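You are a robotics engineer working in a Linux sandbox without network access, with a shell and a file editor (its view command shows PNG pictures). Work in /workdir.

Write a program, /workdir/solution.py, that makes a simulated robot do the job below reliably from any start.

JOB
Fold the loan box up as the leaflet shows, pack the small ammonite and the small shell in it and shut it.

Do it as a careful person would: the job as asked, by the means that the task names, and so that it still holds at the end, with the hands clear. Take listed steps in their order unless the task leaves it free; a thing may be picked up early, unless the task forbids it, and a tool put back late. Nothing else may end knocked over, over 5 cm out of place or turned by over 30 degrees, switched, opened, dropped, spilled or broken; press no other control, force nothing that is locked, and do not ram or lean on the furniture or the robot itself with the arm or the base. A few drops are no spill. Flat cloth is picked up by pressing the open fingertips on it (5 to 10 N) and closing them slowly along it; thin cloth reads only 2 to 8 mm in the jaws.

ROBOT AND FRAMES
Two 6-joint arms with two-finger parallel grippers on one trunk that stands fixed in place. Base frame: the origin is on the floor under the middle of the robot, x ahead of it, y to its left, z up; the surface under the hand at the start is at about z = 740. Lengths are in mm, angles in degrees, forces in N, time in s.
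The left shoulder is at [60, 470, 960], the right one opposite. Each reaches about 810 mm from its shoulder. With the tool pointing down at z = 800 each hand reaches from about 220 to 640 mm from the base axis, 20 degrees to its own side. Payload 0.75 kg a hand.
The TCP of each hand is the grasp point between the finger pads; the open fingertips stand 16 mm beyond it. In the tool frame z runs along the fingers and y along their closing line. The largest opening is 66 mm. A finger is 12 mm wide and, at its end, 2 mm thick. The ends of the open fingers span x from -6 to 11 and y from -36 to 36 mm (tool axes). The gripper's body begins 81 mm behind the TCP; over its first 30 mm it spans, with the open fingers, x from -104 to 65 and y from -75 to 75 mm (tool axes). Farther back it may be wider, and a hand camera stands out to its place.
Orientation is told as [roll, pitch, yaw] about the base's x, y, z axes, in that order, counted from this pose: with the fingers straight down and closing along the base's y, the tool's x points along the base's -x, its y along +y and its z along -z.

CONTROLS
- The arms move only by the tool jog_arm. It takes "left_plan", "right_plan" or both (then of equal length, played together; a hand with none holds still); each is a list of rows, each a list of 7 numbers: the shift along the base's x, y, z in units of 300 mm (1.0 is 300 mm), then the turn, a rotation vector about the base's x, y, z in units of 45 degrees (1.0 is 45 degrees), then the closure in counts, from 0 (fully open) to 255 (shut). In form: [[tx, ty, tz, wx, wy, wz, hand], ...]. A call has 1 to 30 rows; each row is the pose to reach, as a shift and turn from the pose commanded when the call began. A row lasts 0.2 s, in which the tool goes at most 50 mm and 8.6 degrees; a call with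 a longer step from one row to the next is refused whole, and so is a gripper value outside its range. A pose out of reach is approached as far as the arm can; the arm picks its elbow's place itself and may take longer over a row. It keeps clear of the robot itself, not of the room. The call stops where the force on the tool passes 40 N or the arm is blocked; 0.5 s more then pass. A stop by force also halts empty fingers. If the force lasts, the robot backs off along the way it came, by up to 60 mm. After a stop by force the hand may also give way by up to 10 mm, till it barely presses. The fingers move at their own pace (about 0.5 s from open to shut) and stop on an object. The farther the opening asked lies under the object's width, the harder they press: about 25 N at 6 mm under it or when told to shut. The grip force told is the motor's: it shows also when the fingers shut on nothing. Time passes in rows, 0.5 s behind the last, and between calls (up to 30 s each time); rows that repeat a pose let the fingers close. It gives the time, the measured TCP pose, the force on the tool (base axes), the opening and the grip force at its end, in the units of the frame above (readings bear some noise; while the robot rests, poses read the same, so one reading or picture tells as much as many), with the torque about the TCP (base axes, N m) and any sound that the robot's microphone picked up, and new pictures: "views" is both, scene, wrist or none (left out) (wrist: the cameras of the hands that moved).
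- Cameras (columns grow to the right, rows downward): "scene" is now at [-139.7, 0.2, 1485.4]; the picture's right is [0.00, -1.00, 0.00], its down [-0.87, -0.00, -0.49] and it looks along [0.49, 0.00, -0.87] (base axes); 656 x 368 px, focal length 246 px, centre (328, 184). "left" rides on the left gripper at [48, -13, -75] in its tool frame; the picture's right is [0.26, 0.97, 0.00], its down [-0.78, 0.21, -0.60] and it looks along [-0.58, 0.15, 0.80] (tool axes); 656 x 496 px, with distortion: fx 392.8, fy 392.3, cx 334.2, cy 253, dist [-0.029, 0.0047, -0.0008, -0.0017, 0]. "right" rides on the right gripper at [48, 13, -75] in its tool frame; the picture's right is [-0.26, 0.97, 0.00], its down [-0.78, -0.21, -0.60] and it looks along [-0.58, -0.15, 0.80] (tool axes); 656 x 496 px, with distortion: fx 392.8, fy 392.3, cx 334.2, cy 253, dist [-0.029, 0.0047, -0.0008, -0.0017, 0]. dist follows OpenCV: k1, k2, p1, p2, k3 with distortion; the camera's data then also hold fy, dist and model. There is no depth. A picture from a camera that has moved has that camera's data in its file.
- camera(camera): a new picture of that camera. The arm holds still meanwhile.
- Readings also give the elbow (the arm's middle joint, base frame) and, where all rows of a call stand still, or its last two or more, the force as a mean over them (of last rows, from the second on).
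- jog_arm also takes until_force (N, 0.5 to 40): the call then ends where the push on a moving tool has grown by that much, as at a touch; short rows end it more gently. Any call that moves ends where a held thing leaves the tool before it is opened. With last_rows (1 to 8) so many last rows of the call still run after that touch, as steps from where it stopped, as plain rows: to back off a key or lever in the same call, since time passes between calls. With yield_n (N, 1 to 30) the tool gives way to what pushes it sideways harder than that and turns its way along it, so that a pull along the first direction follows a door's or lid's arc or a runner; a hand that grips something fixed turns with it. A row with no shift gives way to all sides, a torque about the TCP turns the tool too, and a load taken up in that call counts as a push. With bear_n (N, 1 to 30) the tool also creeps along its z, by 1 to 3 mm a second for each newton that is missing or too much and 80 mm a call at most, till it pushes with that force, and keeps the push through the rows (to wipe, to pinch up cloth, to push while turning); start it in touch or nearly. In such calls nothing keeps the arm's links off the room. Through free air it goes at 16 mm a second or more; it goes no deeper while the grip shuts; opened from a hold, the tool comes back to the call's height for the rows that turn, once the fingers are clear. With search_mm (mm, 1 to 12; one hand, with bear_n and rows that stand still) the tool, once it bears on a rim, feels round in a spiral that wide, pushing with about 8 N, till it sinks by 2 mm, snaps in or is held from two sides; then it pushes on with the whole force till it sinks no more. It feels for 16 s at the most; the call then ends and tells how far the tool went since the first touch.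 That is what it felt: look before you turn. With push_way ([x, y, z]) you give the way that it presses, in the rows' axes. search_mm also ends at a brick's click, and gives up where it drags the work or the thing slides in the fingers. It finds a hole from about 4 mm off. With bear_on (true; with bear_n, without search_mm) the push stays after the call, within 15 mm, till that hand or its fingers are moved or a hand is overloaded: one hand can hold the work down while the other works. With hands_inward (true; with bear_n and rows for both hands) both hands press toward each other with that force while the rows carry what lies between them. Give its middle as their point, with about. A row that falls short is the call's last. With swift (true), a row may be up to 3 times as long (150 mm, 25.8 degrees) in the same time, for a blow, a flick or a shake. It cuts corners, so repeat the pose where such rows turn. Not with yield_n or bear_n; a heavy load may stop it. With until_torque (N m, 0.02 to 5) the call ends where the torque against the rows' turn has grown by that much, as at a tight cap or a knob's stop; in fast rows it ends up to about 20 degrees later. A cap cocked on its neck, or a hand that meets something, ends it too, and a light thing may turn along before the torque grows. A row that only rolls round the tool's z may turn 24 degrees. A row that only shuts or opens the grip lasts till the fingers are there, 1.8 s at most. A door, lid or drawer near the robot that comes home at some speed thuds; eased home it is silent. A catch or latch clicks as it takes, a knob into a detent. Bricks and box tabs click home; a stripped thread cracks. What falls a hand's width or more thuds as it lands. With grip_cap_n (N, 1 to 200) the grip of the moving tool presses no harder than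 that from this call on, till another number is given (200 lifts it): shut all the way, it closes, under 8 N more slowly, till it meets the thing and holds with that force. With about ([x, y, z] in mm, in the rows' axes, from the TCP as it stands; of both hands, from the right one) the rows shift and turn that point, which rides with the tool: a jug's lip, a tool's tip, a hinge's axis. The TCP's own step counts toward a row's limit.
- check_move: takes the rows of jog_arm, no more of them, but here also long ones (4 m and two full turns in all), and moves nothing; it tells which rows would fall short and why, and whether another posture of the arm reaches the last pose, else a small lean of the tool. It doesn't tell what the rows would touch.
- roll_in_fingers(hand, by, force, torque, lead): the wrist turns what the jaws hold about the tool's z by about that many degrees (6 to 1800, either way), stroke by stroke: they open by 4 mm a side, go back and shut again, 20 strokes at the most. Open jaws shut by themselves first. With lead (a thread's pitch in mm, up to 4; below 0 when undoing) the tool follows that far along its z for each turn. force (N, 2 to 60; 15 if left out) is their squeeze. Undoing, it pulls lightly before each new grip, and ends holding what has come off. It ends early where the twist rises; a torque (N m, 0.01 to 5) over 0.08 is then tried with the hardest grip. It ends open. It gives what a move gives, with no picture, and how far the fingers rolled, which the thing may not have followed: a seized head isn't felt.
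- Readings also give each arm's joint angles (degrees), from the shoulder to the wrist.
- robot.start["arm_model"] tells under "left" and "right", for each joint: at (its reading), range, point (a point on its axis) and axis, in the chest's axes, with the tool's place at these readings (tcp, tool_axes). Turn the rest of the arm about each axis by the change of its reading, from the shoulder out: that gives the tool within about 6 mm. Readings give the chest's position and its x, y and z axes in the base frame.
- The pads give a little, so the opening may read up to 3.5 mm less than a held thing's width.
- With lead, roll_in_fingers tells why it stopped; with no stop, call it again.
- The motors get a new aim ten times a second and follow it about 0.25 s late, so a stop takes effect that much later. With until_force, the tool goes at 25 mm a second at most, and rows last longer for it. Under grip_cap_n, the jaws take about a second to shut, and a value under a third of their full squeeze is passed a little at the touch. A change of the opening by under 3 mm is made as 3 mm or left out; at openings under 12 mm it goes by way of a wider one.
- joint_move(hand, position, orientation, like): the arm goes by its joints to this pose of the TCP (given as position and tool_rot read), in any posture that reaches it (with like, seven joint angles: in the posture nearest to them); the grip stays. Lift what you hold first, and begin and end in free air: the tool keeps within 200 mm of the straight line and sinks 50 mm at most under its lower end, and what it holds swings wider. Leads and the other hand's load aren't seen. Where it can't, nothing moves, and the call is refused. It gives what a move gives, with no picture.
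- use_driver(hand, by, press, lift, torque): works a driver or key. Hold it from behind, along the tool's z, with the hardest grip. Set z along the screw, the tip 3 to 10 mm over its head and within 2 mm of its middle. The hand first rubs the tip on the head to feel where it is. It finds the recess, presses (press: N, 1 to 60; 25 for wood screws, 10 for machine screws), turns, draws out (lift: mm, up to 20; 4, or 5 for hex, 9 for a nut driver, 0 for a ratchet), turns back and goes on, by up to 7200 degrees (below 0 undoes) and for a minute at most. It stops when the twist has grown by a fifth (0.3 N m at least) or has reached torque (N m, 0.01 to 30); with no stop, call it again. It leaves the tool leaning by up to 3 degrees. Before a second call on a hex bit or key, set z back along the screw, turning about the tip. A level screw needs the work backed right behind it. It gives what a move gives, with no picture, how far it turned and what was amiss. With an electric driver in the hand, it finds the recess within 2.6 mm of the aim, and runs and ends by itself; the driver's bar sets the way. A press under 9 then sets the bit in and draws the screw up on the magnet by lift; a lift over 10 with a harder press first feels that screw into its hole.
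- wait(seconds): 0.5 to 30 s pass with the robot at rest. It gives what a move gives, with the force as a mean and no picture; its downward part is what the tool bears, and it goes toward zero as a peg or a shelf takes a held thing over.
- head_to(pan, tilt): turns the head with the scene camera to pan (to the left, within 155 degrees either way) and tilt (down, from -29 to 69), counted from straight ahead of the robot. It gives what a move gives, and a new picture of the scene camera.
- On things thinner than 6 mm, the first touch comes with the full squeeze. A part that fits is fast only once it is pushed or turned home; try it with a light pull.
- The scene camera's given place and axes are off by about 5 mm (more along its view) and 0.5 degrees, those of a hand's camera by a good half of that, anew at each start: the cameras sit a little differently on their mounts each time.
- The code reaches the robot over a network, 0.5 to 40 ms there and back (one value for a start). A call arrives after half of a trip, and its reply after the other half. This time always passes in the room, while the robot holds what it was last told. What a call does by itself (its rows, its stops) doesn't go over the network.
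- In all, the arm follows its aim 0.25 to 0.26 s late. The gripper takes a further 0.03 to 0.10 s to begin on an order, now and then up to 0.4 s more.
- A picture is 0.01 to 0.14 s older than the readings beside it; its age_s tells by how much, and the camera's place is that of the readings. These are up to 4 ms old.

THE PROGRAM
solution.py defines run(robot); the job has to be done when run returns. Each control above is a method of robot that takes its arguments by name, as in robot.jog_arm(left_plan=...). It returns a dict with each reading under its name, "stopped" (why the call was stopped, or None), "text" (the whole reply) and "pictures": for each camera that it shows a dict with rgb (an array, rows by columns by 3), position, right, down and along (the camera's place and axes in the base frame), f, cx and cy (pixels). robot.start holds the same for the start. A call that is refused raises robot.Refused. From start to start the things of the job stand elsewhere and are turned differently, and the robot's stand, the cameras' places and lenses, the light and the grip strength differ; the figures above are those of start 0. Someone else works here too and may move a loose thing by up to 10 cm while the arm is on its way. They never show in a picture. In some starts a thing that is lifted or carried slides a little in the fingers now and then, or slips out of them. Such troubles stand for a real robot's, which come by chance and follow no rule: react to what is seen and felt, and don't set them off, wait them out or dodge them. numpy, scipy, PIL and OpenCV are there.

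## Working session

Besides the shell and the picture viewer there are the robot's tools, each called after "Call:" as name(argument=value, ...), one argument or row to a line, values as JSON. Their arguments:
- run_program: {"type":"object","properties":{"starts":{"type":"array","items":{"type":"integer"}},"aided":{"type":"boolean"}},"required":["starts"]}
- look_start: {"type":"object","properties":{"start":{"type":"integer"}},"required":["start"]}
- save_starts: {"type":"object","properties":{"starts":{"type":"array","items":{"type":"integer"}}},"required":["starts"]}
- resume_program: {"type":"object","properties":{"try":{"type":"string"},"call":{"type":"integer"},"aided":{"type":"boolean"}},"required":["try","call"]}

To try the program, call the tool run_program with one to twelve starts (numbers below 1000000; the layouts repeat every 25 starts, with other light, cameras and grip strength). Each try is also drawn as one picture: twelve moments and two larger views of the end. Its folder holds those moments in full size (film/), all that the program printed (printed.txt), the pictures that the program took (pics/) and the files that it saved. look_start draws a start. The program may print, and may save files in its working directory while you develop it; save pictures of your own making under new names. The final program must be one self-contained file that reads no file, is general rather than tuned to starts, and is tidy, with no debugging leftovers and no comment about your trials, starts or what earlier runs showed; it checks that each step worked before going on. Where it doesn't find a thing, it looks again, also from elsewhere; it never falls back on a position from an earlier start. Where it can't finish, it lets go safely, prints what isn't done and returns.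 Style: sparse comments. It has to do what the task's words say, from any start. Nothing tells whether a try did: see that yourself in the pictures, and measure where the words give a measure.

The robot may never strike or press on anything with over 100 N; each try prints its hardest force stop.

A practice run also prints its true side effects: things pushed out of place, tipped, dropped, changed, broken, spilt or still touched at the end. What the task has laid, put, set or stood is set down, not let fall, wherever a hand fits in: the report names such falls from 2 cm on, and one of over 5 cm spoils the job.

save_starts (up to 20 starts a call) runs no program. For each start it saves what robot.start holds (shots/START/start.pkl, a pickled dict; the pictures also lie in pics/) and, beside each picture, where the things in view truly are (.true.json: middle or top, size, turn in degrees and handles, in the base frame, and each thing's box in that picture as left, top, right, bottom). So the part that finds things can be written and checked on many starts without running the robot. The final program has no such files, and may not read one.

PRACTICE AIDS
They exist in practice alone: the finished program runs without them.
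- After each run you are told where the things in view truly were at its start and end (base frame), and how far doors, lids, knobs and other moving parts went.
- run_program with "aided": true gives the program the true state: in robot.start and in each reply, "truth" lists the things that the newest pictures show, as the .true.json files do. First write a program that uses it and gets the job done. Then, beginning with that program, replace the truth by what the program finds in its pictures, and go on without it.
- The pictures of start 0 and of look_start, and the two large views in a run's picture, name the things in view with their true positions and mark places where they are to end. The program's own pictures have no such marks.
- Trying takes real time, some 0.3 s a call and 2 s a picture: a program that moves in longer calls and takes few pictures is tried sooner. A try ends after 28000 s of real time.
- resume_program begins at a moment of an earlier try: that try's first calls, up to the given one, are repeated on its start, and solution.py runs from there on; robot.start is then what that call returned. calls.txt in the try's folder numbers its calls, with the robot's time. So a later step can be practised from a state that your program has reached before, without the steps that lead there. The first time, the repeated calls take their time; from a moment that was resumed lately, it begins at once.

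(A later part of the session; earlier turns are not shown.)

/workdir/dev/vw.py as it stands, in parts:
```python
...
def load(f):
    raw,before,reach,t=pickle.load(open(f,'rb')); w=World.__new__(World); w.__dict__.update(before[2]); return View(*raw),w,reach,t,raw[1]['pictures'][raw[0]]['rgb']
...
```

```bash
cd /workdir && cat dev/harness.py dev/e62.py dev/st.py dev/sm.py dev/vw.py; cat dev/fake.py; ls runs | tail -30
```

```text
# ======== development harness
import pickle, time, traceback
np.set_printoptions(precision=1,suppress=True,linewidth=200)
TN={'front':'front wall','top':'wall top','inner':'inner wall','back':'back wall','flap':'lid flap','far wing':'left lid wing','near wing':'right lid wing'}
TN={n:'loan box '+TN.get(n,n.replace('near','right').replace('far','left')) for n in HINGES}
SHORT={n:(''.join(w[0] for w in n.split()).upper() if ' ' in n else n) for n in HINGES}
LOG=[]; BRIEF=[]
def note(*a): LOG.append(' '.join(map(str,a))); open('log.txt','a').write(LOG[-1]+'\n')
def brief(*a): note(*a); BRIEF.append(LOG[-1])
class Spy:
    def __init__(s,robot): s.r=robot; s.start=robot.start; s.Refused=robot.Refused; s.n=0; s.truth={}; s.old={}; s.see(robot.start); s.t=0; s.pics=0
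    def see(s,r):
        for t in r.get('truth') or []: s.truth[t['name']]=t
    def __getattr__(s,name):
        def f(**kw):
            r=getattr(s.r,name)(**kw); s.n+=1; s.see(r); s.t=r.get('time',s.t); s.pics+=bool(r.get('pictures'))
            odd=[l for l in r['text'].split('\n') if l and l!='taken' and not l.startswith(('left_','right_','time','chest','head','left joints','right joints','stops so far'))]
            if odd: brief(f'   [{s.n}]',' | '.join(odd)[:150])
            if name!='camera':
                fr=[x.name for x in traceback.extract_stack() if x.name not in ('play','send','move','push','f','run','grip','settle','checked','<lambda>')][-2:]
                extra=''
                for h in HANDS:
                    if h+'_plan' in kw and not TRACE.isdisjoint(fr):
                        p=JOB.rig.pose(h); p=Pose(*JOB.world.tool(h,inverse(h,*read_pose(r,h)))); o,B=JOB.world.box(); g=JOB.rig.goal[h]
                        extra+=f" {h[0]} tip{(p.p+p.R@vec(3.5,0,TIP_Z)-o)@B} e{(p.p-g.p)@B} F{vec(*r[h+'_contact_force'])@B} g{r[h+'_finger_gap']}"
                n=s.news()
                if FINE and all(TN[k] in s.truth for k in ('front','top','inner')):
                    a=[s.truth[TN[k]]['now'] for k in ('front','top','inner')]; c=rad(np.cumsum(a)); L=vec(49.1,6.7,50.4)
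                    if sum(a)>235: n+=f" <{a[0]:.1f} {a[1]:.1f} {a[2]:.1f} tab {-L@np.cos(c):.1f},{L@np.sin(c):.1f} G{r.get('left_gripper_force')}>"
                if n or extra: note(f'  {s.n}',fr[-1],n,extra)
            return r
        return f
    def now(s):
        d={SHORT[n]:round(s.truth[TN[n]]['now']) for n in HINGES if TN[n] in s.truth}
        t=s.truth.get('loan box')
        if t: d['box']=(int(t['centre'][0]),int(t['centre'][1]),int(t['yaw'])); d['tilt']=t['tilt']
        for k in ('ammonite','shell'):
            if 'small '+k in s.truth: d[k]=tuple(map(int,s.truth['small '+k]['centre']))
        return d
    def news(s):
        now=s.now(); ch={k:v for k,v in now.items() if np.abs(np.subtract(v,s.old.get(k,0))).max()>1.5}; s.old.update(ch)
        return ' '.join(f'{k}={v}'.replace(' ','') for k,v in ch.items())
def freeze(o):
    if type(o).__name__ in ('World','Servo','Pose','Rig','Job'): return ('@',type(o).__name__,{k:freeze(v) for k,v in o.__dict__.items() if k!='robot'})
    if isinstance(o,dict): return {k:freeze(v) for k,v in o.items()}
    if isinstance(o,(list,tuple)): return type(o)(map(freeze,o))
    return o
def thaw(o):
    if isinstance(o,tuple) and len(o)==3 and isinstance(o[0],str) and o[0]=='@':
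        c=globals()[o[1]]; n=c.__new__(c); n.__dict__.update({k:thaw(v) for k,v in o[2].items()}); return n
    if isinstance(o,dict): return {k:thaw(v) for k,v in o.items()}
    if isinstance(o,(list,tuple)): return type(o)(map(thaw,o))
    return o
_update=World.update; _view=View.__init__
def _v(s,name,reply,readings):
    _view(s,name,reply,readings); s.raw=(name,{'pictures':{name:reply['pictures'][name]}},{k:v for k,v in readings.items() if k.endswith(('position','tool_rot'))})
View.__init__=_v
def _u(w,view,reach=0):
    before=freeze(w); before=pickle.loads(pickle.dumps(before)); w.quality=(0,0,0); ok=_update(w,view,reach); spy=JOB.rig.robot; t=spy.now(); text=''
    bad=not ok
    if ok and 'box' in t:
        text=f"box{w.x[PLANAR][:2]-t['box'][:2]} {deg(wrap(w.x[PLANAR][2]-rad(t['box'][2]))):.1f}"
    for n in HINGES:
        if ok and (abs(w.angle(n)-t.get(SHORT[n],w.angle(n)))>3 or w.doubt(n)>3 or before[2]['P'][FOLD[n],FOLD[n]]>rad(3)**2): text+=f" {SHORT[n]}={w.angle(n):.0f}~{w.doubt(n):.0f}({t.get(SHORT[n])})"
    note(f' see{spy.n}',view.name[0],reach,'ok' if ok else 'NO',*np.round(w.quality).astype(int),text)
    if KEEP or bad: pickle.dump((view.raw,before,reach,t),open(f'view{spy.n}_{reach}.pkl','wb'))
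    return ok
World.update=_u
_play=Rig.play
def checked(s,paths,*a,**k):
    for h,path in paths.items():
        o=s.goal[OTHER[h]]; qs=[s.world.joints(h,p.p,p.R) for p in path]; qs=np.array([q+jacobian(h,q)[:3].T@p.push/1000/STIFFNESS for q,p in zip(qs,path)])
        apart=min(hands_apart(p,o) for p in path[::2]) if len(paths)==1 else 99; plat=min(PLATFORM.distance(hand_points(p)) for p in path[::2])
        over=deg(np.maximum(JOINT_LOW-JOINT_PLAY-qs,qs-JOINT_HIGH-JOINT_PLAY).max(0))
        pts=np.vstack([edge_points([PANELS[n].bounds],8)@R.T+t for n,(R,t) in s.world.frames().items()]); card=min(Blocks(BODY,p.p,p.R).distance(pts) for p in path[::2]+path[-1:])
        if apart<0 or plat<2 or over.max()>0 or (card<2 and len(paths)==1): brief(f'  !{s.robot.n+1}',[x.name for x in traceback.extract_stack()][-4:-1],h,f'apart {apart:.0f} platform {plat:.0f} card {card:.0f}',*[f'q{i+1}+{v:.1f}' for i,v in enumerate(over) if v>0])
    return _play(s,paths,*a,**k)
Rig.play=checked
def save(name,i): pickle.dump((freeze(JOB),i,JOB.rig.robot.n,JOB.rig.robot.truth),open(f'{name}.pkl','wb')); brief('==',name,'call',JOB.rig.robot.n,f't={JOB.rig.robot.t:.0f}',*[f'{k}={v}'.replace(' ','') for k,v in JOB.rig.robot.now().items() if v and len(BRIEF)>=0 and SHOW])
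def run(robot):
    global JOB
    spy=Spy(robot); first=0
    if FROM:
        import glob
        options=[pickle.load(open(f,'rb')) for f in glob.glob('/workdir/runs/'+FROM+'.pkl')]
        state,first,spy.n,spy.truth=min(options,key=lambda o: np.abs(np.subtract(o[0][2]['rig'][2]['reply']['left_position'],robot.start['left_position'])).sum()+abs(o[0][2]['rig'][2]['reply']['time']-robot.start['time']))
        spy.see(robot.start); JOB=thaw(state); JOB.rig.robot=spy; JOB.rig.world=JOB.world; spy.news()
        if abs(JOB.rig.reply['time']-robot.start['time'])>3:
            JOB.rig.reply=robot.start; JOB.holder=None
            for h,sv in JOB.rig.servo.items(): sv.q=inverse(h,*read_pose(robot.start,h)); sv.way*=0; sv.reset(sv.likely_aim()); JOB.rig.goal[h]=JOB.rig.pose(h)
    else: JOB=Job(spy)
    try:
        if 'experiment' in globals(): experiment(JOB)
        else:
            for i,(name,step) in enumerate(JOB.steps()):
                if first<=i<=UNTIL: step(); save(f's{i+1}',i+1)
            if UNTIL>20: JOB.park(*HANDS)
    except Exception as e:
        brief('FAILED',traceback.format_exc()[-500:] if not isinstance(e,Trouble) else repr(e)); 
        try: save('end',first)
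        except Exception: pass
    print('\n'.join(BRIEF[-TAIL:]))
FINE=False; FROM=None; UNTIL=99; TRACE=set(); KEEP=False; SHOW=False; TAIL=12
def experiment(J):
    rig=J.rig; w=J.world
    for name in HINGES:
        if name in ("front", "top", "inner") or name.endswith(("side", "front ear")): w.assume_fold(name, 89, 1)
    J.see("right"); J.park("right"); J.see("left")
    crease=Crease(w,'front',45); R=posture(X,0,crease.out)
    pose=pinching(R, crease.at(14, 90) - crease.out * 3.4, gap=26)
    J.travel("left",pose.shifted(Z*45)); rig.settle("left",1.5); rig.move("left",pose,step=10)
    top = touching(posture(X, 20, Y) @ rot(-Z * np.pi / 2), J.on_box(62, -63.5, WALL + CARD))
    J.travel("right", top.shifted(Z * 50 - Y * 160))
    rig.move("right", top.shifted(Z * 30 - Y * 90), top.shifted(Z * 10))
    rig.settle("right", 2)
    for _ in range(2):
        for gap,force in ((14,3),(14,7),(0,7),(0,7),(0,13),(0,20),(12,20)):
            J.insist({"left": [rig.goal["left"].shifted(gap=gap)] * 4, "right": [top.shifted(push=-force * Z)]}, grip_cap_n=16)
# loads a saved job state
exec(open('/workdir/dev/vw.py').read().replace("__name__=='__main__'","0"))
def thaw(o):
    if isinstance(o,tuple) and len(o)==3 and isinstance(o[0],str) and o[0]=='@':
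        c=globals()[o[1]]; n=c.__new__(c); n.__dict__.update({k:thaw(v) for k,v in o[2].items()}); return n
    if isinstance(o,dict): return {k:thaw(v) for k,v in o.items()}
    if isinstance(o,(list,tuple)): return type(o)(map(thaw,o))
    return o
def state(f):
    J=thaw(pickle.load(open(f'/workdir/runs/{f}.pkl','rb'))[0]); J.rig.world=J.world; return J
# usage: sm.py 051 : how often each action ran, refused views and odd replies
import sys,glob,re,collections
for d in sorted(glob.glob(f'/workdir/runs/{sys.argv[1]}_start*'),key=lambda d:int(d.split('start')[1])):
    try: L=open(d+'/log.txt').read().split('\n')
    except Exception: continue
    out=[];cur=[];prev=None
    for l in L:
        m=re.match(r'  (\d+) (\w+)',l)
        if l.startswith('=='): 
            c=collections.Counter(cur); out.append(l.split()[1]+':'+','.join(f'{k}{v if v>1 else ""}' for k,v in c.items())); cur=[]; prev=None
        elif l.startswith(' see'):
            if ' NO ' in l: cur.append('NO')
            prev=None
        elif l.startswith('   ['): cur.append('click' if 'click' in l else '['+l.split('] ')[1][:40]+']')
        elif l.startswith('  !'): cur.append('!')
        elif l.startswith('FAILED'): cur.append(l[:80])
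        elif m and m[2] in ('pry','sweep','turn_ear','bend_rim','seat_tabs','pick','stow','swing_lid','lift_lid','nudge','drag','press_lid') and m[2]!=prev: cur.append(m[2]); prev=m[2]
    print(d.split('/')[-1],' '.join(out))
# usage: vw.py file... : replays a saved view through the present vision code and draws the result
exec(open('/workdir/dev/lib.py').read())
SHORT={n:(''.join(w[0] for w in n.split()).upper() if ' ' in n else n) for n in HINGES}
def load(f):
    raw,before,reach,t=pickle.load(open(f,'rb')); w=World.__new__(World); w.__dict__.update(before[2]); return View(*raw),w,reach,t,raw[1]['pictures'][raw[0]]['rgb']
def draw(v,w,rgb):
    im=np.ascontiguousarray(rgb[...,::-1]).copy(); cam=w.camera(v); fr=w.frames(); o,s,n=outline(fr,cam[0])
    for p in v.project(cam,place(fr,o,s)): cv2.circle(im,tuple(np.round(p).astype(int)),1,(0,255,0),-1)
    return im
if __name__=='__main__':
    ims=[]
    for f in sys.argv[1:]:
        v,w,reach,t,rgb=load(f); loose=[n for n in HINGES if w.doubt(n)>3]; pri={n:(round(w.angle(n)),round(w.doubt(n))) for n in loose}; w.quality=0
        ok=w.update(v,reach); print(f,ok,w.quality,[(SHORT[n],pri[n],round(w.angle(n)),round(w.doubt(n)),t.get(SHORT[n])) for n in loose])
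        ims.append(draw(v,w,rgb))
    while len(ims)%2 and len(ims)>1: ims.append(ims[0]*0)
    cv2.imwrite('/workdir/m.png',ims[0] if len(ims)==1 else np.vstack([np.hstack(ims[i:i+2]) for i in range(0,len(ims),2)]))
# dry run of solution.py against an ideal robot with make-believe sight, to catch slips of the pen and poses out of reach
import sys,pickle,os,numpy as np,json,glob
os.makedirs('/tmp/dry',exist_ok=True); os.chdir('/tmp/dry')
from scipy.spatial.transform import Rotation
G={}; exec(compile(open('/workdir/solution.py').read(),'solution.py','exec'),G)
TRUE=np.load('/workdir/dev/truepose.npy')
class Refused(Exception): pass
class Fake:
    Refused=Refused
    def __init__(s,start): s.start=start; s.r=dict(start); s.r['stopped']=None; s.r['text']=''
    def jog_arm(s,**kw):
        s.r=dict(s.r); s.r['text']='click' if 'lock_front' in [x.name for x in G['traceback'].extract_stack()] and s.quiet else ''; s.r.pop('pictures',None)
        for h in ('left','right'):
            if h+'_plan' in kw:
                rows=np.array(kw[h+'_plan']); assert len(rows)<=30; s.r['time']+=len(rows)*.2+.5
                p,R=G['read_pose'](s.r,h); p=p+rows[-1,:3]*300; R=G['rot'](np.radians(rows[-1,3:6]*45))@R
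                s.r[h+'_position']=list(p); s.r[h+'_tool_rot']=list(Rotation.from_matrix(R@G['DOWN']).as_euler('xyz',degrees=True)); s.r[h+'_finger_gap']=max(2.2,66*(1-rows[-1,6]/255))
                if rows[-1,6]>250:
                    for i,f in enumerate(s.fossils):
                        if np.linalg.norm(f-p)<25 and h not in s.held: s.held[h]=(i,f-p)
                    if h in s.held: s.fossils[s.held[h][0]]=p+s.held[h][1]; s.r[h+'_finger_gap']=45
                else: s.held.pop(h,None)
        return s.r
    def __getattr__(s,n): return lambda **kw: {**s.r,'pictures':s.start['pictures']}
S=G['Servo']; rows0=S.rows
def commands(self,joints,poses,at):
    self.sliding=np.zeros(6); return [G['Pose'](*G['forward'](self.hand,q),p.gap) for q,p in zip(joints,poses)]
def rows(self,aims):
    self.aim=G['read_pose'](F.r,self.hand); return rows0(self,aims)
S.commands=commands; S.rows=rows; S.learn=lambda s: None
def update(w,view,reach=0):
    for n in G['HINGES']: w.assume_fold(n,90 if n in ('back','lid') and w.angle(n)==80 else w.angle(n),1)
    return True
G['World'].update=update; G['find_fossils']=lambda w,v: [f.copy() for f in F.fossils if min(np.abs(f-w.box()[0])[:2]<70)==0]
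G['find_packed']=lambda w,v: [f.copy() for f in F.fossils if min(np.abs(f-w.box()[0])[:2]<70)==1]
G['Spy'].see=lambda s,r: None
for n in sys.argv[1:] or ['1']:
    st=pickle.load(open(f'/workdir/shots/{n}/start.pkl','rb')); F=Fake(st); F.quiet=True; F.held={}
    th={t['name']:t for f in glob.glob(f'/workdir/shots/{n}/pics/*.true.json') for t in json.load(open(f))['things']}
    F.fossils=[np.array(t['centre'],float) for k,t in th.items() if k.startswith('small')]
    G['BRIEF'].clear(); G['TAIL']=1000; G['print']=lambda s: print(n,'\n'.join([l for l in s.split('\n')[:-1] if not l.startswith('==') and 'click' not in l]+s.split('\n')[-1:])[:1500]); G['run'](F)
041_start1
042_start1
043_start1
044_start1
045_start1
046_start1
047_start1
047_start12
048_start12
049_start12
050_start0
050_start1
050_start5
051_start0
051_start2
051_start4
051_start5
051_start6
051_start7
052_start10
052_start11
052_start12
052_start13
052_start14
052_start2
052_start8
052_start9
053_start14
054_start14
055_start14
```

```bash
cd /workdir && grep -n "== s6" -A60 runs/052_start13/log.txt | cut -c1-200 | sed -n 1,62p; echo; cat runs/052_start9/log.txt | cut -c1-200 | tail -32; ls runs/052_start9
```

```text
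162:== s6 call 277 t=606
163-  278 travel   l tip[ -45.1 -148.5   86.8] e[-0.2 -0.3 -3.4] F[-1.   0.9  1.5] g45.1
164-  279 bend_rim   l tip[ -45.  -109.1   34. ] e[-0.  -0.9  1.3] F[ 1.1 -1.5  1.9] g45.1
165-  280 bend_rim   l tip[ -45.2 -107.5   32.5] e[-0.2  0.8 -0.2] F[ 1.5 -1.9  0.4] g45.1
166-  281 bend_rim top=5 inner=16  l tip[ -45.4 -107.2   32.1] e[-0.5  1.1 -0.6] F[ 2.8 -2.2  1.9] g2.4
167-  282 bend_rim front=6 top=86 inner=25  l tip[ -45.9 -118.9    6.7] e[-1.  -1.9 -2. ] F[ 2.  -5.1  5.2] g3.2
168-  283 bend_rim top=90 inner=22 
169-  284 bend_rim front=33 top=61 inner=13  l tip[ -46.1 -111.    28.4] e[-1.2 -1.8 -1.8] F[-2.3  1.4 -1.2] g2.4
170-  285 bend_rim front=25 top=51 inner=18  l tip[ -47.1 -109.9   28.8] e[-2.2 -0.9 -1.3] F[-3.2  3.  -1.8] g30.5
171-  286 bend_rim   l tip[-44.8 -93.8 103. ] e[ 0.3  0.9 -0.8] F[ 0.5 -0.2 -1.6] g30.5
172- see288 l 30 ok 212 210 1 box[-0.5  5.4] 0.4 front=23~1(25) top=59~4(51) inner=14~5(19) FBE=91~3(86)
173-  290 roll_rim FFE=93 
174-  291 roll_rim front=86 top=48 NFE=91 
175-  292 insist front=90 top=44 NFE=94 FFE=97  l tip[-46.9 -52.6  59.3] e[-1.8 -0.7 -0.2] F[ 2.1 -3.4  1.5] g52.7 r tip[ 1.1 35.1  5. ] e[ 1.  -1.8  0. ] F[ 1.   3.6 26.6] g20.0
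176-  293 insist top=42 inner=32  l tip[-47.2 -50.7  54.5] e[-2.2 -0.8  2.1] F[ 1.6 -2.5  2.7] g49.7 r tip[ 1.1 35.1  5. ] e[ 1.  -1.8  0. ] F[ 1.5  2.7 26.2] g20.0
177-  294 insist top=40 inner=49 NFE=96 FS=81 FFE=99  l tip[-47.5 -49.7  50.3] e[-2.4  0.4  5.8] F[ 1.9 -3.   6.2] g44.3 r tip[ 1.1 35.1  4.9] e[ 1.  -1.8 -0.1] F[ 2.8  3.3 25.3] g20.0
178-  295 insist top=34 inner=67 FBE=88  l tip[-47.7 -50.4  47. ] e[-2.7  0.6  8.3] F[ 3.5 -4.2 12.6] g40.8 r tip[ 1.  35.1  4.9] e[ 0.9 -1.8 -0.1] F[ 1.9  2.2 24.4] g20.0
179-  296 insist top=24 inner=90 NFE=94 FFE=94  l tip[-48.1 -52.5  41.1] e[-3.   0.6 12.1] F[  6.1 -10.6  17.9] g37.0 r tip[ 0.9 35.2  4.8] e[ 0.8 -1.7 -0.2] F[ 1.5  3.6 25.4] g20.0
180-  297 insist top=26 inner=100 NFE=92 FS=83 FFE=92  l tip[-48.2 -54.2  34.4] e[-3.   1.7 13.4] F[ 1.9 -3.8 18.9] g34.0 r tip[ 0.9 35.1  4.9] e[ 0.8 -1.8 -0.1] F[ 1.1  4.3 25.5] g19.7
181-  298 insist top=29 inner=104 FBE=90  l tip[-48.3 -55.8  31.1] e[-3.2  2.9 19.2] F[ 3.8 -4.6 24. ] g30.2 r tip[ 0.8 35.1  4.8] e[ 0.7 -1.8 -0.2] F[ 2.   3.4 25.5] g19.7
182-  299 insist top=37 inner=108 NS=85 NFE=90 FS=85 FFE=90  l tip[-48.5 -60.   30.3] e[-3.2  3.5 22.4] F[ 5.2 -5.6 18.1] g23.2 r tip[ 0.8 35.2  4.9] e[ 0.7 -1.7 -0.2] F[ 1.5  3.2 25.4] g19.4
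183-  300 insist top=48 NBE=90 FBE=92  l tip[-49.  -62.2  26.4] e[-3.6  3.2 18.5] F[ 1.4 -1.9  9.8] g20.0 r tip[ 1.  35.1  5. ] e[ 0.9 -1.8 -0.1] F[ 0.8  4.6 25.7] g19.4
184-  301 let_go top=69 inner=111 NS=88 NBE=87 FS=88 FBE=86 box=(354,-1,178)  r tip[ 0.4 36.3 33.1] e[ 0.3 -0.6 -2. ] F[-2.5 -1.5 -2.5] g20.0
185-  302 seat_tabs   r tip[ 65.1 -64.6  64. ] e[ 3.  -1.2  1.9] F[1.6 5.2 0.7] g0.0
186-  303 seat_tabs   r tip[ 62.7 -62.8  59. ] e[ 0.7  0.7 -3.1] F[-1.  -5.6  0.1] g0.0
187-  304 seat_tabs   r tip[ 61.7 -62.8  62.2] e[-0.3  0.6  0.1] F[-0.7  1.  -1.1] g0.0
188-  305 insist top=71 inner=109  r tip[ 62.5 -62.4  52.6] e[0.4 1.  0.6] F[ 0.4 -1.   9.2] g0.0
189-   [306] heard: click, click
190-  306 insist top=80 inner=100  r tip[ 62.4 -62.6  51.4] e[ 0.3  0.9 -0.6] F[ 0.3 -1.8 15.9] g0.0
191-  307 insist   r tip[ 62.3 -62.2  51.5] e[ 0.1  1.3 -0.6] F[-0.6  3.1 21.9] g0.0
192-  308 insist top=86 inner=94  l tip[-48.1 -66.7  18.6] e[-2.9 -1.1 10.6] F[ 2.4 -1.4  0.7] g11.9 r tip[ 62.5 -61.8  51.1] e[ 0.2  1.7 -1. ] F[ 0.3  3.1 20.5] g0.0
193-  309 insist inner=92  l tip[-48.6 -66.2  18.6] e[-3.4 -0.6 10.6] F[-0.4 -0.1  0.6] g15.9 r tip[ 62.4 -61.6  50.9] e[ 0.2  1.9 -1.2] F[-0.2  3.4 20.4] g0.0
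194-  310 insist   l tip[-47.9 -65.9  18.6] e[-2.7 -0.4 10.6] F[ 0.5 -1.   1. ] g30.0 r tip[ 62.4 -61.5  50.9] e[ 0.2  2.  -1.2] F[ 1.2  2.5 21.1] g0.0
195-  311 seat_tabs   r tip[ 58.2  96.3 105.6] e[-2.1 -0.   3.5] F[-0.6 -3.5 -0.7] g0.0
196-  312 seat_tabs   l tip[-44.9 -65.7  76.1] e[ 0.1  0.  -1.9] F[ 0.6 -0.3 -1.4] g30.0
197- see314 l 30 ok 269 263 1 box[-1.1  6.3] 0.9 FBE=91~2(86)
198-== s7 call 314 t=678
199-  319 drag box=(395,96,-180) 
200- see322 r 30 ok 198 199 6 box[-1.4  7.9] 0.6 top=90~3(87) FBE=91~3(86)
201- see330 r 30 ok 259 261 0 box[-1.   7.5] 0.6 top=90~3(87) FBE=91~3(86)
202-  331 travel   r tip[ 93.1 198.8  94.9] e[-2.5 12.4 84.8] F[-0.4  0.  -0.1] g65.9
203-  332 travel   r tip[ 95.1 186.6   8.5] e[ 1.   0.9 -2. ] F[ 0.2 -1.5  1.5] g65.9
204-  333 pry   r tip[ 94.2 185.3  10.1] e[ 0.2 -0.2 -0.6] F[-0.6 -1.9 -3. ] g65.9
205-  334 pry   r tip[ 94.  186.7   5.5] e[ 1.8  1.2 -0.1] F[ 3.2  5.7 15.1] g65.9
206-  335 pry NW=13  l tip[-32.1 175.7   3.8] e[-0.5 -2.2 -0.1] F[-3.2 -6.6 29.3] g19.7 r tip[ 47.7 203.9  32.5] e[-17.4  18.   -8.8] F[-0.1  1.5 -0.8] g65.9
207-  336 pry   l tip[-32.4 175.6   3.6] e[-0.9 -2.2 -0.3] F[ 6.2 -9.4 32.4] g20.0 r tip[ 75.1 185.6  49.9] e[-0.7  0.1 -0.3] F[-1.6 -1.8 -1.5] g65.9
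208-  337 sweep   r tip[ 91.1 185.6   9. ] e[-2.5  0.  -0.9] F[-0.8 -1.6  0.8] g65.9
209-  338 sweep NW=155 box=(397,96,-180)  r tip[ 42.5 183.8  16.1] e[ 0.8 -1.7  1.5] F[1.7 0.3 3.8] g14.0
210-  340 sweep NW=91  r tip[ 58.1 186.   35.7] e[-2.   0.5  0.1] F[-2.9 -1.7 -2.4] g48.6
211-  341 sweep   r tip[ 64.7 188.4  78.9] e[-0.5  2.8 -1.6] F[ 0.6  0.3 -1.3] g48.6
212- see344 r 30 ok 253 256 0 box[-1.2  6.9] 0.7 top=90~3(87) NW=113~15(91) FBE=91~3(86)
213- see346 r 30 ok 234 235 2 box[-1.5  7.3] 0.8 top=90~3(87) NW=92~0(91) FBE=91~3(86)
214-  347 let_go box=(397,94,-180) 
215- see353 r 30 ok 283 279 0 box[-1.2  7.9] 0.7 top=90~3(87) FBE=91~3(86)
216-  354 travel   r tip[  2.1 265.4   8.3] e[ 2.1  2.  -1.2] F[-0.3 -0.8  0.9] g63.7
217-  355 pry   r tip[  2.5 265.1   7.7] e[ 2.3  1.7 -1.8] F[2.7 1.5 0.7] g63.7
218-  356 pry   r tip[  0.4 263.8   8.9] e[ 0.4  0.5 -0.6] F[ 0.8  0.4 -1.3] g63.7
219-  357 pry   r tip[ -0.7 263.   10.4] e[-0.7 -0.3  0.9] F[ 0.6  1.  -1.4] g63.7
220-  358 pry   r tip[  1.  261.7   9.7] e[ 1.  -1.6  0.2] F[-0.4 -1.3 -0.1] g63.7
221-  359 pry   r tip[  2.6 262.5   3.4] e[ 2.5  1.1 -1.1] F[ 5.3  3.9 11.9] g64.0
222-  360 pry flap=11  l tip[  0.1 150.4   3.5] e[-0.1 -0.3 -0.4] F[  4.  -12.7  27.8] g20.0 r tip[ 19.3 214.7  32.5] e[ 18.8 -19.4  -8.3] F[1.5 2.6 0.8] g63.7

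 see29 r 60 ok 224 226 3 box[-2.8  0.2] -0.5
 see32 r 60 ok 120 120 2 box[-2.8  0.2] -0.5
 see34 r 60 ok 165 164 4 box[-2.8  0.2] -0.5
 see36 r 60 ok 190 201 1 box[-2.9  0.3] -0.5
== s1 call 37 t=88
  41 travel   r tip[-169.9  -14.8   65.8] e[ 2.4  1.1 -2.6] F[3.6 1.6 0.8] g66.1
  43 pick   r tip[-188.7  -21.3   34.1] e[-0.4 -1.1  2.2] F[4.3 0.6 0.8] g66.1
  44 pick   r tip[-188.5  -21.1   31.5] e[-0.3 -0.9 -0.4] F[ 0.  -0.2 -0. ] g66.1
  45 pick   r tip[-200.   -24.5    5.5] e[-0.2 -0.1  0.9] F[4.3 0.6 1.1] g66.1
  46 pick   r tip[-201.7  -25.3    6.3] e[-1.9 -0.8  1.7] F[2.8 0.3 2.4] g48.3
  47 set_aside shell=(320,142,780) 
  48 set_down shell=(325,143,760)  r tip[ -94.7 -271.6   14.5] e[-2.4 -0.4  2. ] F[ 1.5  2.1 -0.3] g48.3
  49 set_down shell=(323,139,752)  r tip[ -91.7 -268.8    7. ] e[ 0.4  2.2 -5.5] F[-1.6 -0.8 -0.7] g48.3
  50 set_down   r tip[ -91.7 -269.3    6.5] e[ 0.4  1.8 -6. ] F[-5.3 -5.1 -1.3] g48.3
  51 set_down   r tip[ -92.5 -269.8    8.2] e[-0.4  1.3 -4.3] F[-2.4 -1.8 -1.5] g48.3
  52 set_down   r tip[ -91.9 -268.7    6.5] e[ 0.2  2.2 -6. ] F[-5.1 -4.7 -2.5] g48.3
  53 set_down shell=(324,142,752)  r tip[ -93.5 -271.3    6.4] e[-1.3 -0.2  2.9] F[4.1 4.4 2.3] g48.3
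  54 set_down   r tip[ -93.8 -271.6    5.2] e[-1.5 -0.5  1.7] F[1.8 3.5 1.3] g60.0
  55 set_down   r tip[ -92.4 -269.6   68.9] e[-0.2  1.4 -4.6] F[ 0.  -0.7 -2.3] g60.0
  59 travel   l tip[-179.3 -159.1   70.2] e[ 0.9 -3.4 -3.9] F[ 1.6 -4.2  0.5] g66.1
  61 pick   l tip[-184.  -154.5   35.3] e[-1.3  1.2  1.3] F[-1.   0.5  1.5] g66.1
  62 pick   l tip[-181.7 -158.3   31.4] e[ 0.9 -2.5 -2.7] F[ 1.1 -2.1  0.1] g66.1
  63 pick   l tip[-183.1 -156.6   33.8] e[-0.5 -0.9 -0.2] F[ 0.6 -0.1 -0.2] g66.1
  64 pick   l tip[-182.9 -157.4    3.6] e[-0.2 -1.7 -0.4] F[-0.6 -1.5  1.1] g66.1
  65 pick   l tip[-181.6 -159.4    0.7] e[ 1.  -3.5 -3.4] F[ 1.  -0.5  0.3] g44.1
  66 set_aside ammonite=(387,266,782) 
  67 set_down ammonite=(387,267,763)  l tip[-195.8 -367.2   12.6] e[ 0.9 -1.5  0.6] F[-0.8  0.6  0.5] g43.7
  68 set_down ammonite=(386,267,752)  l tip[-195.5 -367.3    1.9] e[ 1.2 -1.6 -1.1] F[ 0.2 -0.1  0.2] g43.7
  69 set_down   l tip[-195.1 -367.2    1.8] e[ 1.5 -1.5 -1.2] F[-0.3  0.3  0.9] g55.9
  70 set_down   l tip[-197.8 -363.5   73.4] e[-1.1  2.1  0.4] F[ 0.1  0.2 -0.9] g55.9
FAILED Trouble('the fossils are in the way')
== end call 100 t=179
calls.txt
end.pkl
film.png
log.txt
printed.txt
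s1.pkl
solution.py
```

Call:
look_start(
  start=9,
)

```text
time: 0.0
left_position: [338.2, 100.1, 1011.2]
left_tool_rot: [1.1, 0.8, -0.2]
left_contact_force: [0.6, 1.1, 0.5]
left_ft_torque: [-0.05, -0.05, 0.0]
left_finger_gap: 66.1
left_gripper_force: 0.2
left_joint angles: [53.0, 22.1, 0.0, 68.9, 0.0, 90.5, 52.7]
left_elbow: [161.1, 335.9, 1215.9]
right_position: [349.0, -229.5, 1060.9]
right_tool_rot: [-0.7, 1.0, 0.2]
right_contact_force: [-0.2, -0.4, -0.2]
right_ft_torque: [0.04, -0.03, 0.0]
right_finger_gap: 66.1
right_gripper_force: 0.1
right_joint angles: [39.7, 4.0, 0.0, 85.0, 0.1, 92.3, 39.5]
right_elbow: [122.1, -418.8, 1254.9]
chest position: [-0.2, 0.1, 960.0]
chest axes: [[1.0, 0.0004, 0.0], [-0.0004, 1.0, 0.0], [0.0, 0.0, 1.0]]
head pan, tilt: [16.6, 49.5]
pictures: runs/056_start9/pics/000_scene.png, runs/056_start9/pics/000_right.png, runs/056_start9/pics/000_left.png
```

View /workdir/runs/056_start9/pics/000_scene.png

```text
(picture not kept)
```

View /workdir/runs/052_start9/film.png

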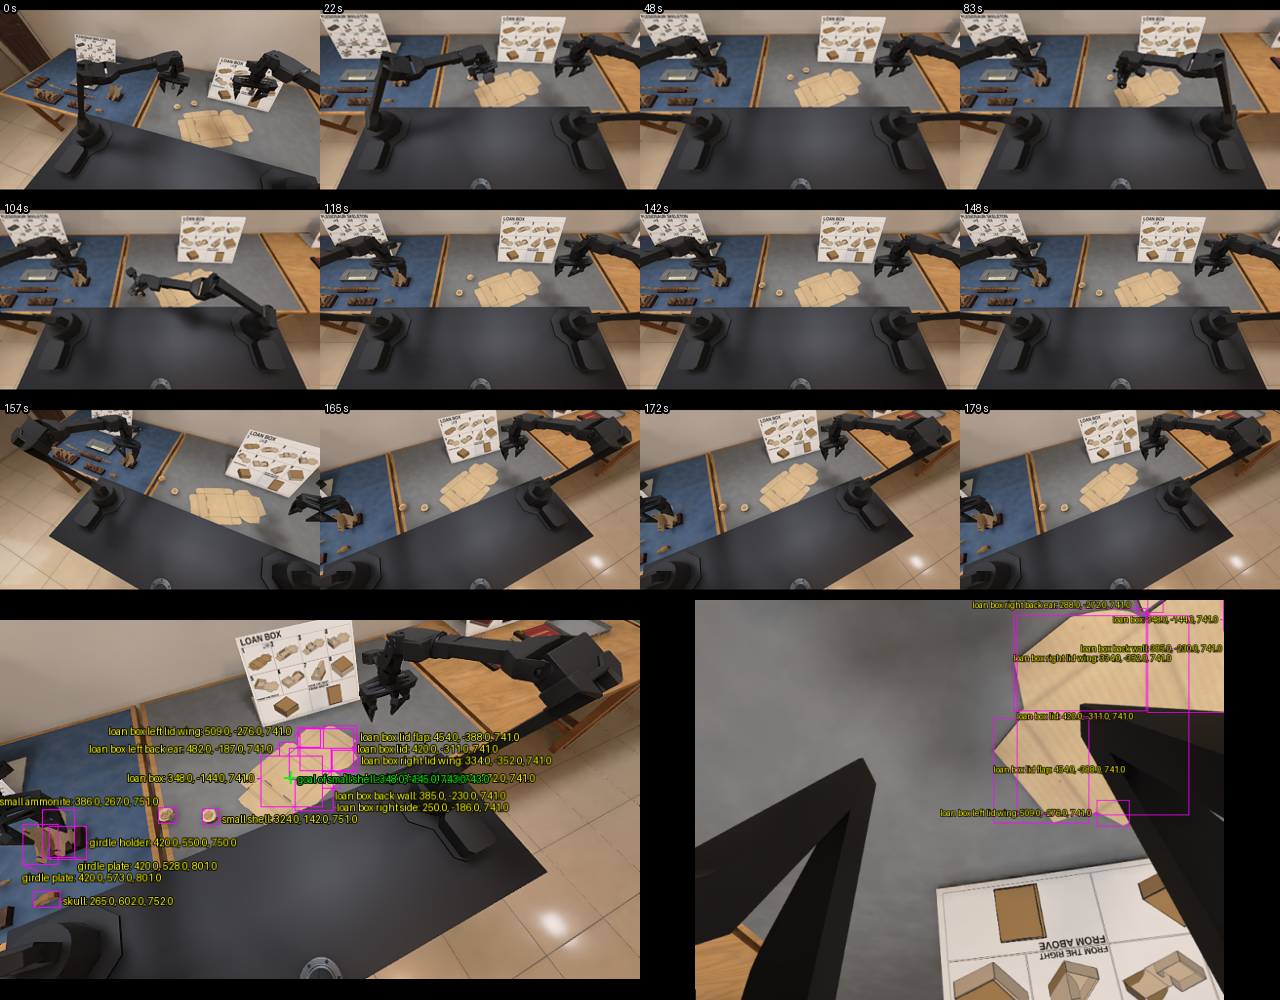

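```bash
cd /workdir && ls shots | tr '\n' ' '; cat dev/lib.py; cat dev/top.py | head -40; python3 - <<'E'
import json,glob
for n in range(25):
    th={t['name']:t for f in glob.glob(f'/workdir/shots/{n}/pics/*.true.json') for t in json.load(open(f))['things']}
    b=th.get('loan box'); 
    print(n,[int(v) for v in b['centre'][:2]],int(b['yaw']),[[int(v) for v in t['centre'][:2]] for k,t in th.items() if k.startswith('small')], [(k,[int(v) for v in t['centre'][:2]]) for k,t in th.items() if not k.startswith(('small','loan box')) and abs(t['centre'][1])<520][:3])
E
```

```text
0 1 10 11 12 13 14 15 16 17 18 19 2 20 21 22 23 24 3 4 5 6 7 8 9 import glob,pickle,time,json,os,sys
for f in sorted(glob.glob('/workdir/src/*.py')): exec(compile(open(f).read(),f,'exec'))
np.set_printoptions(precision=2,suppress=True,linewidth=200)
TRUE=np.load('/workdir/dev/truepose.npy')
import pickle,numpy as np,cv2
def proj(c,P):
    d=P-c['position']; z=d@c['along']; x=d@c['right']/z; y=d@c['down']/z
    if c.get('dist') is not None:
        k1,k2,p1,p2,k3=c['dist']; r=x*x+y*y; g=1+k1*r+k2*r*r
        x,y=x*g+2*p1*x*y+p2*(r+2*x*x),y*g+p1*(r+2*y*y)+2*p2*x*y
    return np.stack([c['f']*x+c['cx'],c.get('fy',c['f'])*y+c['cy']],-1)
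if __name__=='__main__':
  ims=[]
  for i in range(25):
    c=pickle.load(open(f'shots/{i}/start.pkl','rb'))['pictures']['scene']
    X,Y=np.meshgrid(np.arange(900,150,-3.),np.arange(550,-650,-3.),indexing='ij')
    uv=proj(c,np.stack([X,Y,X*0+740],-1)).astype(np.float32)
    im=cv2.remap(c['rgb'][...,::-1],uv[...,0],uv[...,1],cv2.INTER_LINEAR)
    for x in range(200,900,100): cv2.line(im,(0,(900-x)//3),(8,(900-x)//3),(0,255,255))
    cv2.line(im,(0,(900-500)//3),(400,(900-500)//3),(0,160,0)); cv2.line(im,(550//3,0),(550//3,250),(0,160,0))
    cv2.putText(im,str(i),(12,20),0,.7,(0,255,255),2); ims.append(im)
  cv2.imwrite('m.png',np.vstack([np.hstack(ims[i*5:i*5+5]) for i in range(5)]))
0 [353, -214] 37 [[370, 270], [322, 154]] []
1 [360, -92] -170 [[420, 243], [359, 117]] []
2 [461, -87] 144 [[480, 168], [332, 170]] []
3 [355, -44] 139 [[650, -152], [574, 100]] [('box leaflet', [632, -460])]
4 [440, -141] 144 [[320, 226], [393, 120]] []
5 [426, -197] 149 [[410, 97], [279, -17]] []
6 [380, -123] 174 [[440, 81], [581, 101]] []
7 [385, -104] 143 [[427, 163], [495, 255]] []
8 [367, -132] 171 [[269, 115], [348, 226]] []
9 [348, -144] -156 [[455, 72], [522, -41]] []
10 [310, -188] 174 [[330, 113], [389, 36]] []
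11 [257, -97] 171 [[329, 214], [422, 246]] [('box leaflet', [607, -61])]
12 [341, -188] 162 [[362, 81], [377, 148]] []
13 [381, -114] 170 [[437, 128], [558, 146]] []
14 [275, -99] 161 [[335, 208], [407, 313]] [('box leaflet', [693, -71])]
15 [369, -97] -143 [[306, 183], [500, 206]] []
16 [240, -86] -176 [[463, 155], [336, 112]] []
17 [324, -149] -164 [[446, 137], [458, 223]] []
18 [443, -95] -173 [[357, 101], [273, 88]] []
19 [388, -184] -164 [[450, 83], [532, 149]] []
20 [301, -240] 152 [[393, 13], [286, 118]] [('box leaflet', [693, -249])]
21 [312, -139] -170 [[502, 131], [287, 142]] []
22 [401, -141] -165 [[516, 196], [423, 180]] []
23 [358, -119] -156 [[390, 88], [515, 119]] []
24 [358, 67] -165 [[508, 311], [267, 336]] []
```

```bash
cd /workdir && sed -i 's|cv2.putText(im,str(i)|cv2.line(im,((550-300)//3,0),((550-300)//3,250),(0,0,255)); cv2.putText(im,str(i)|' dev/top.py && python3 dev/top.py
```

```text
(no output)
```

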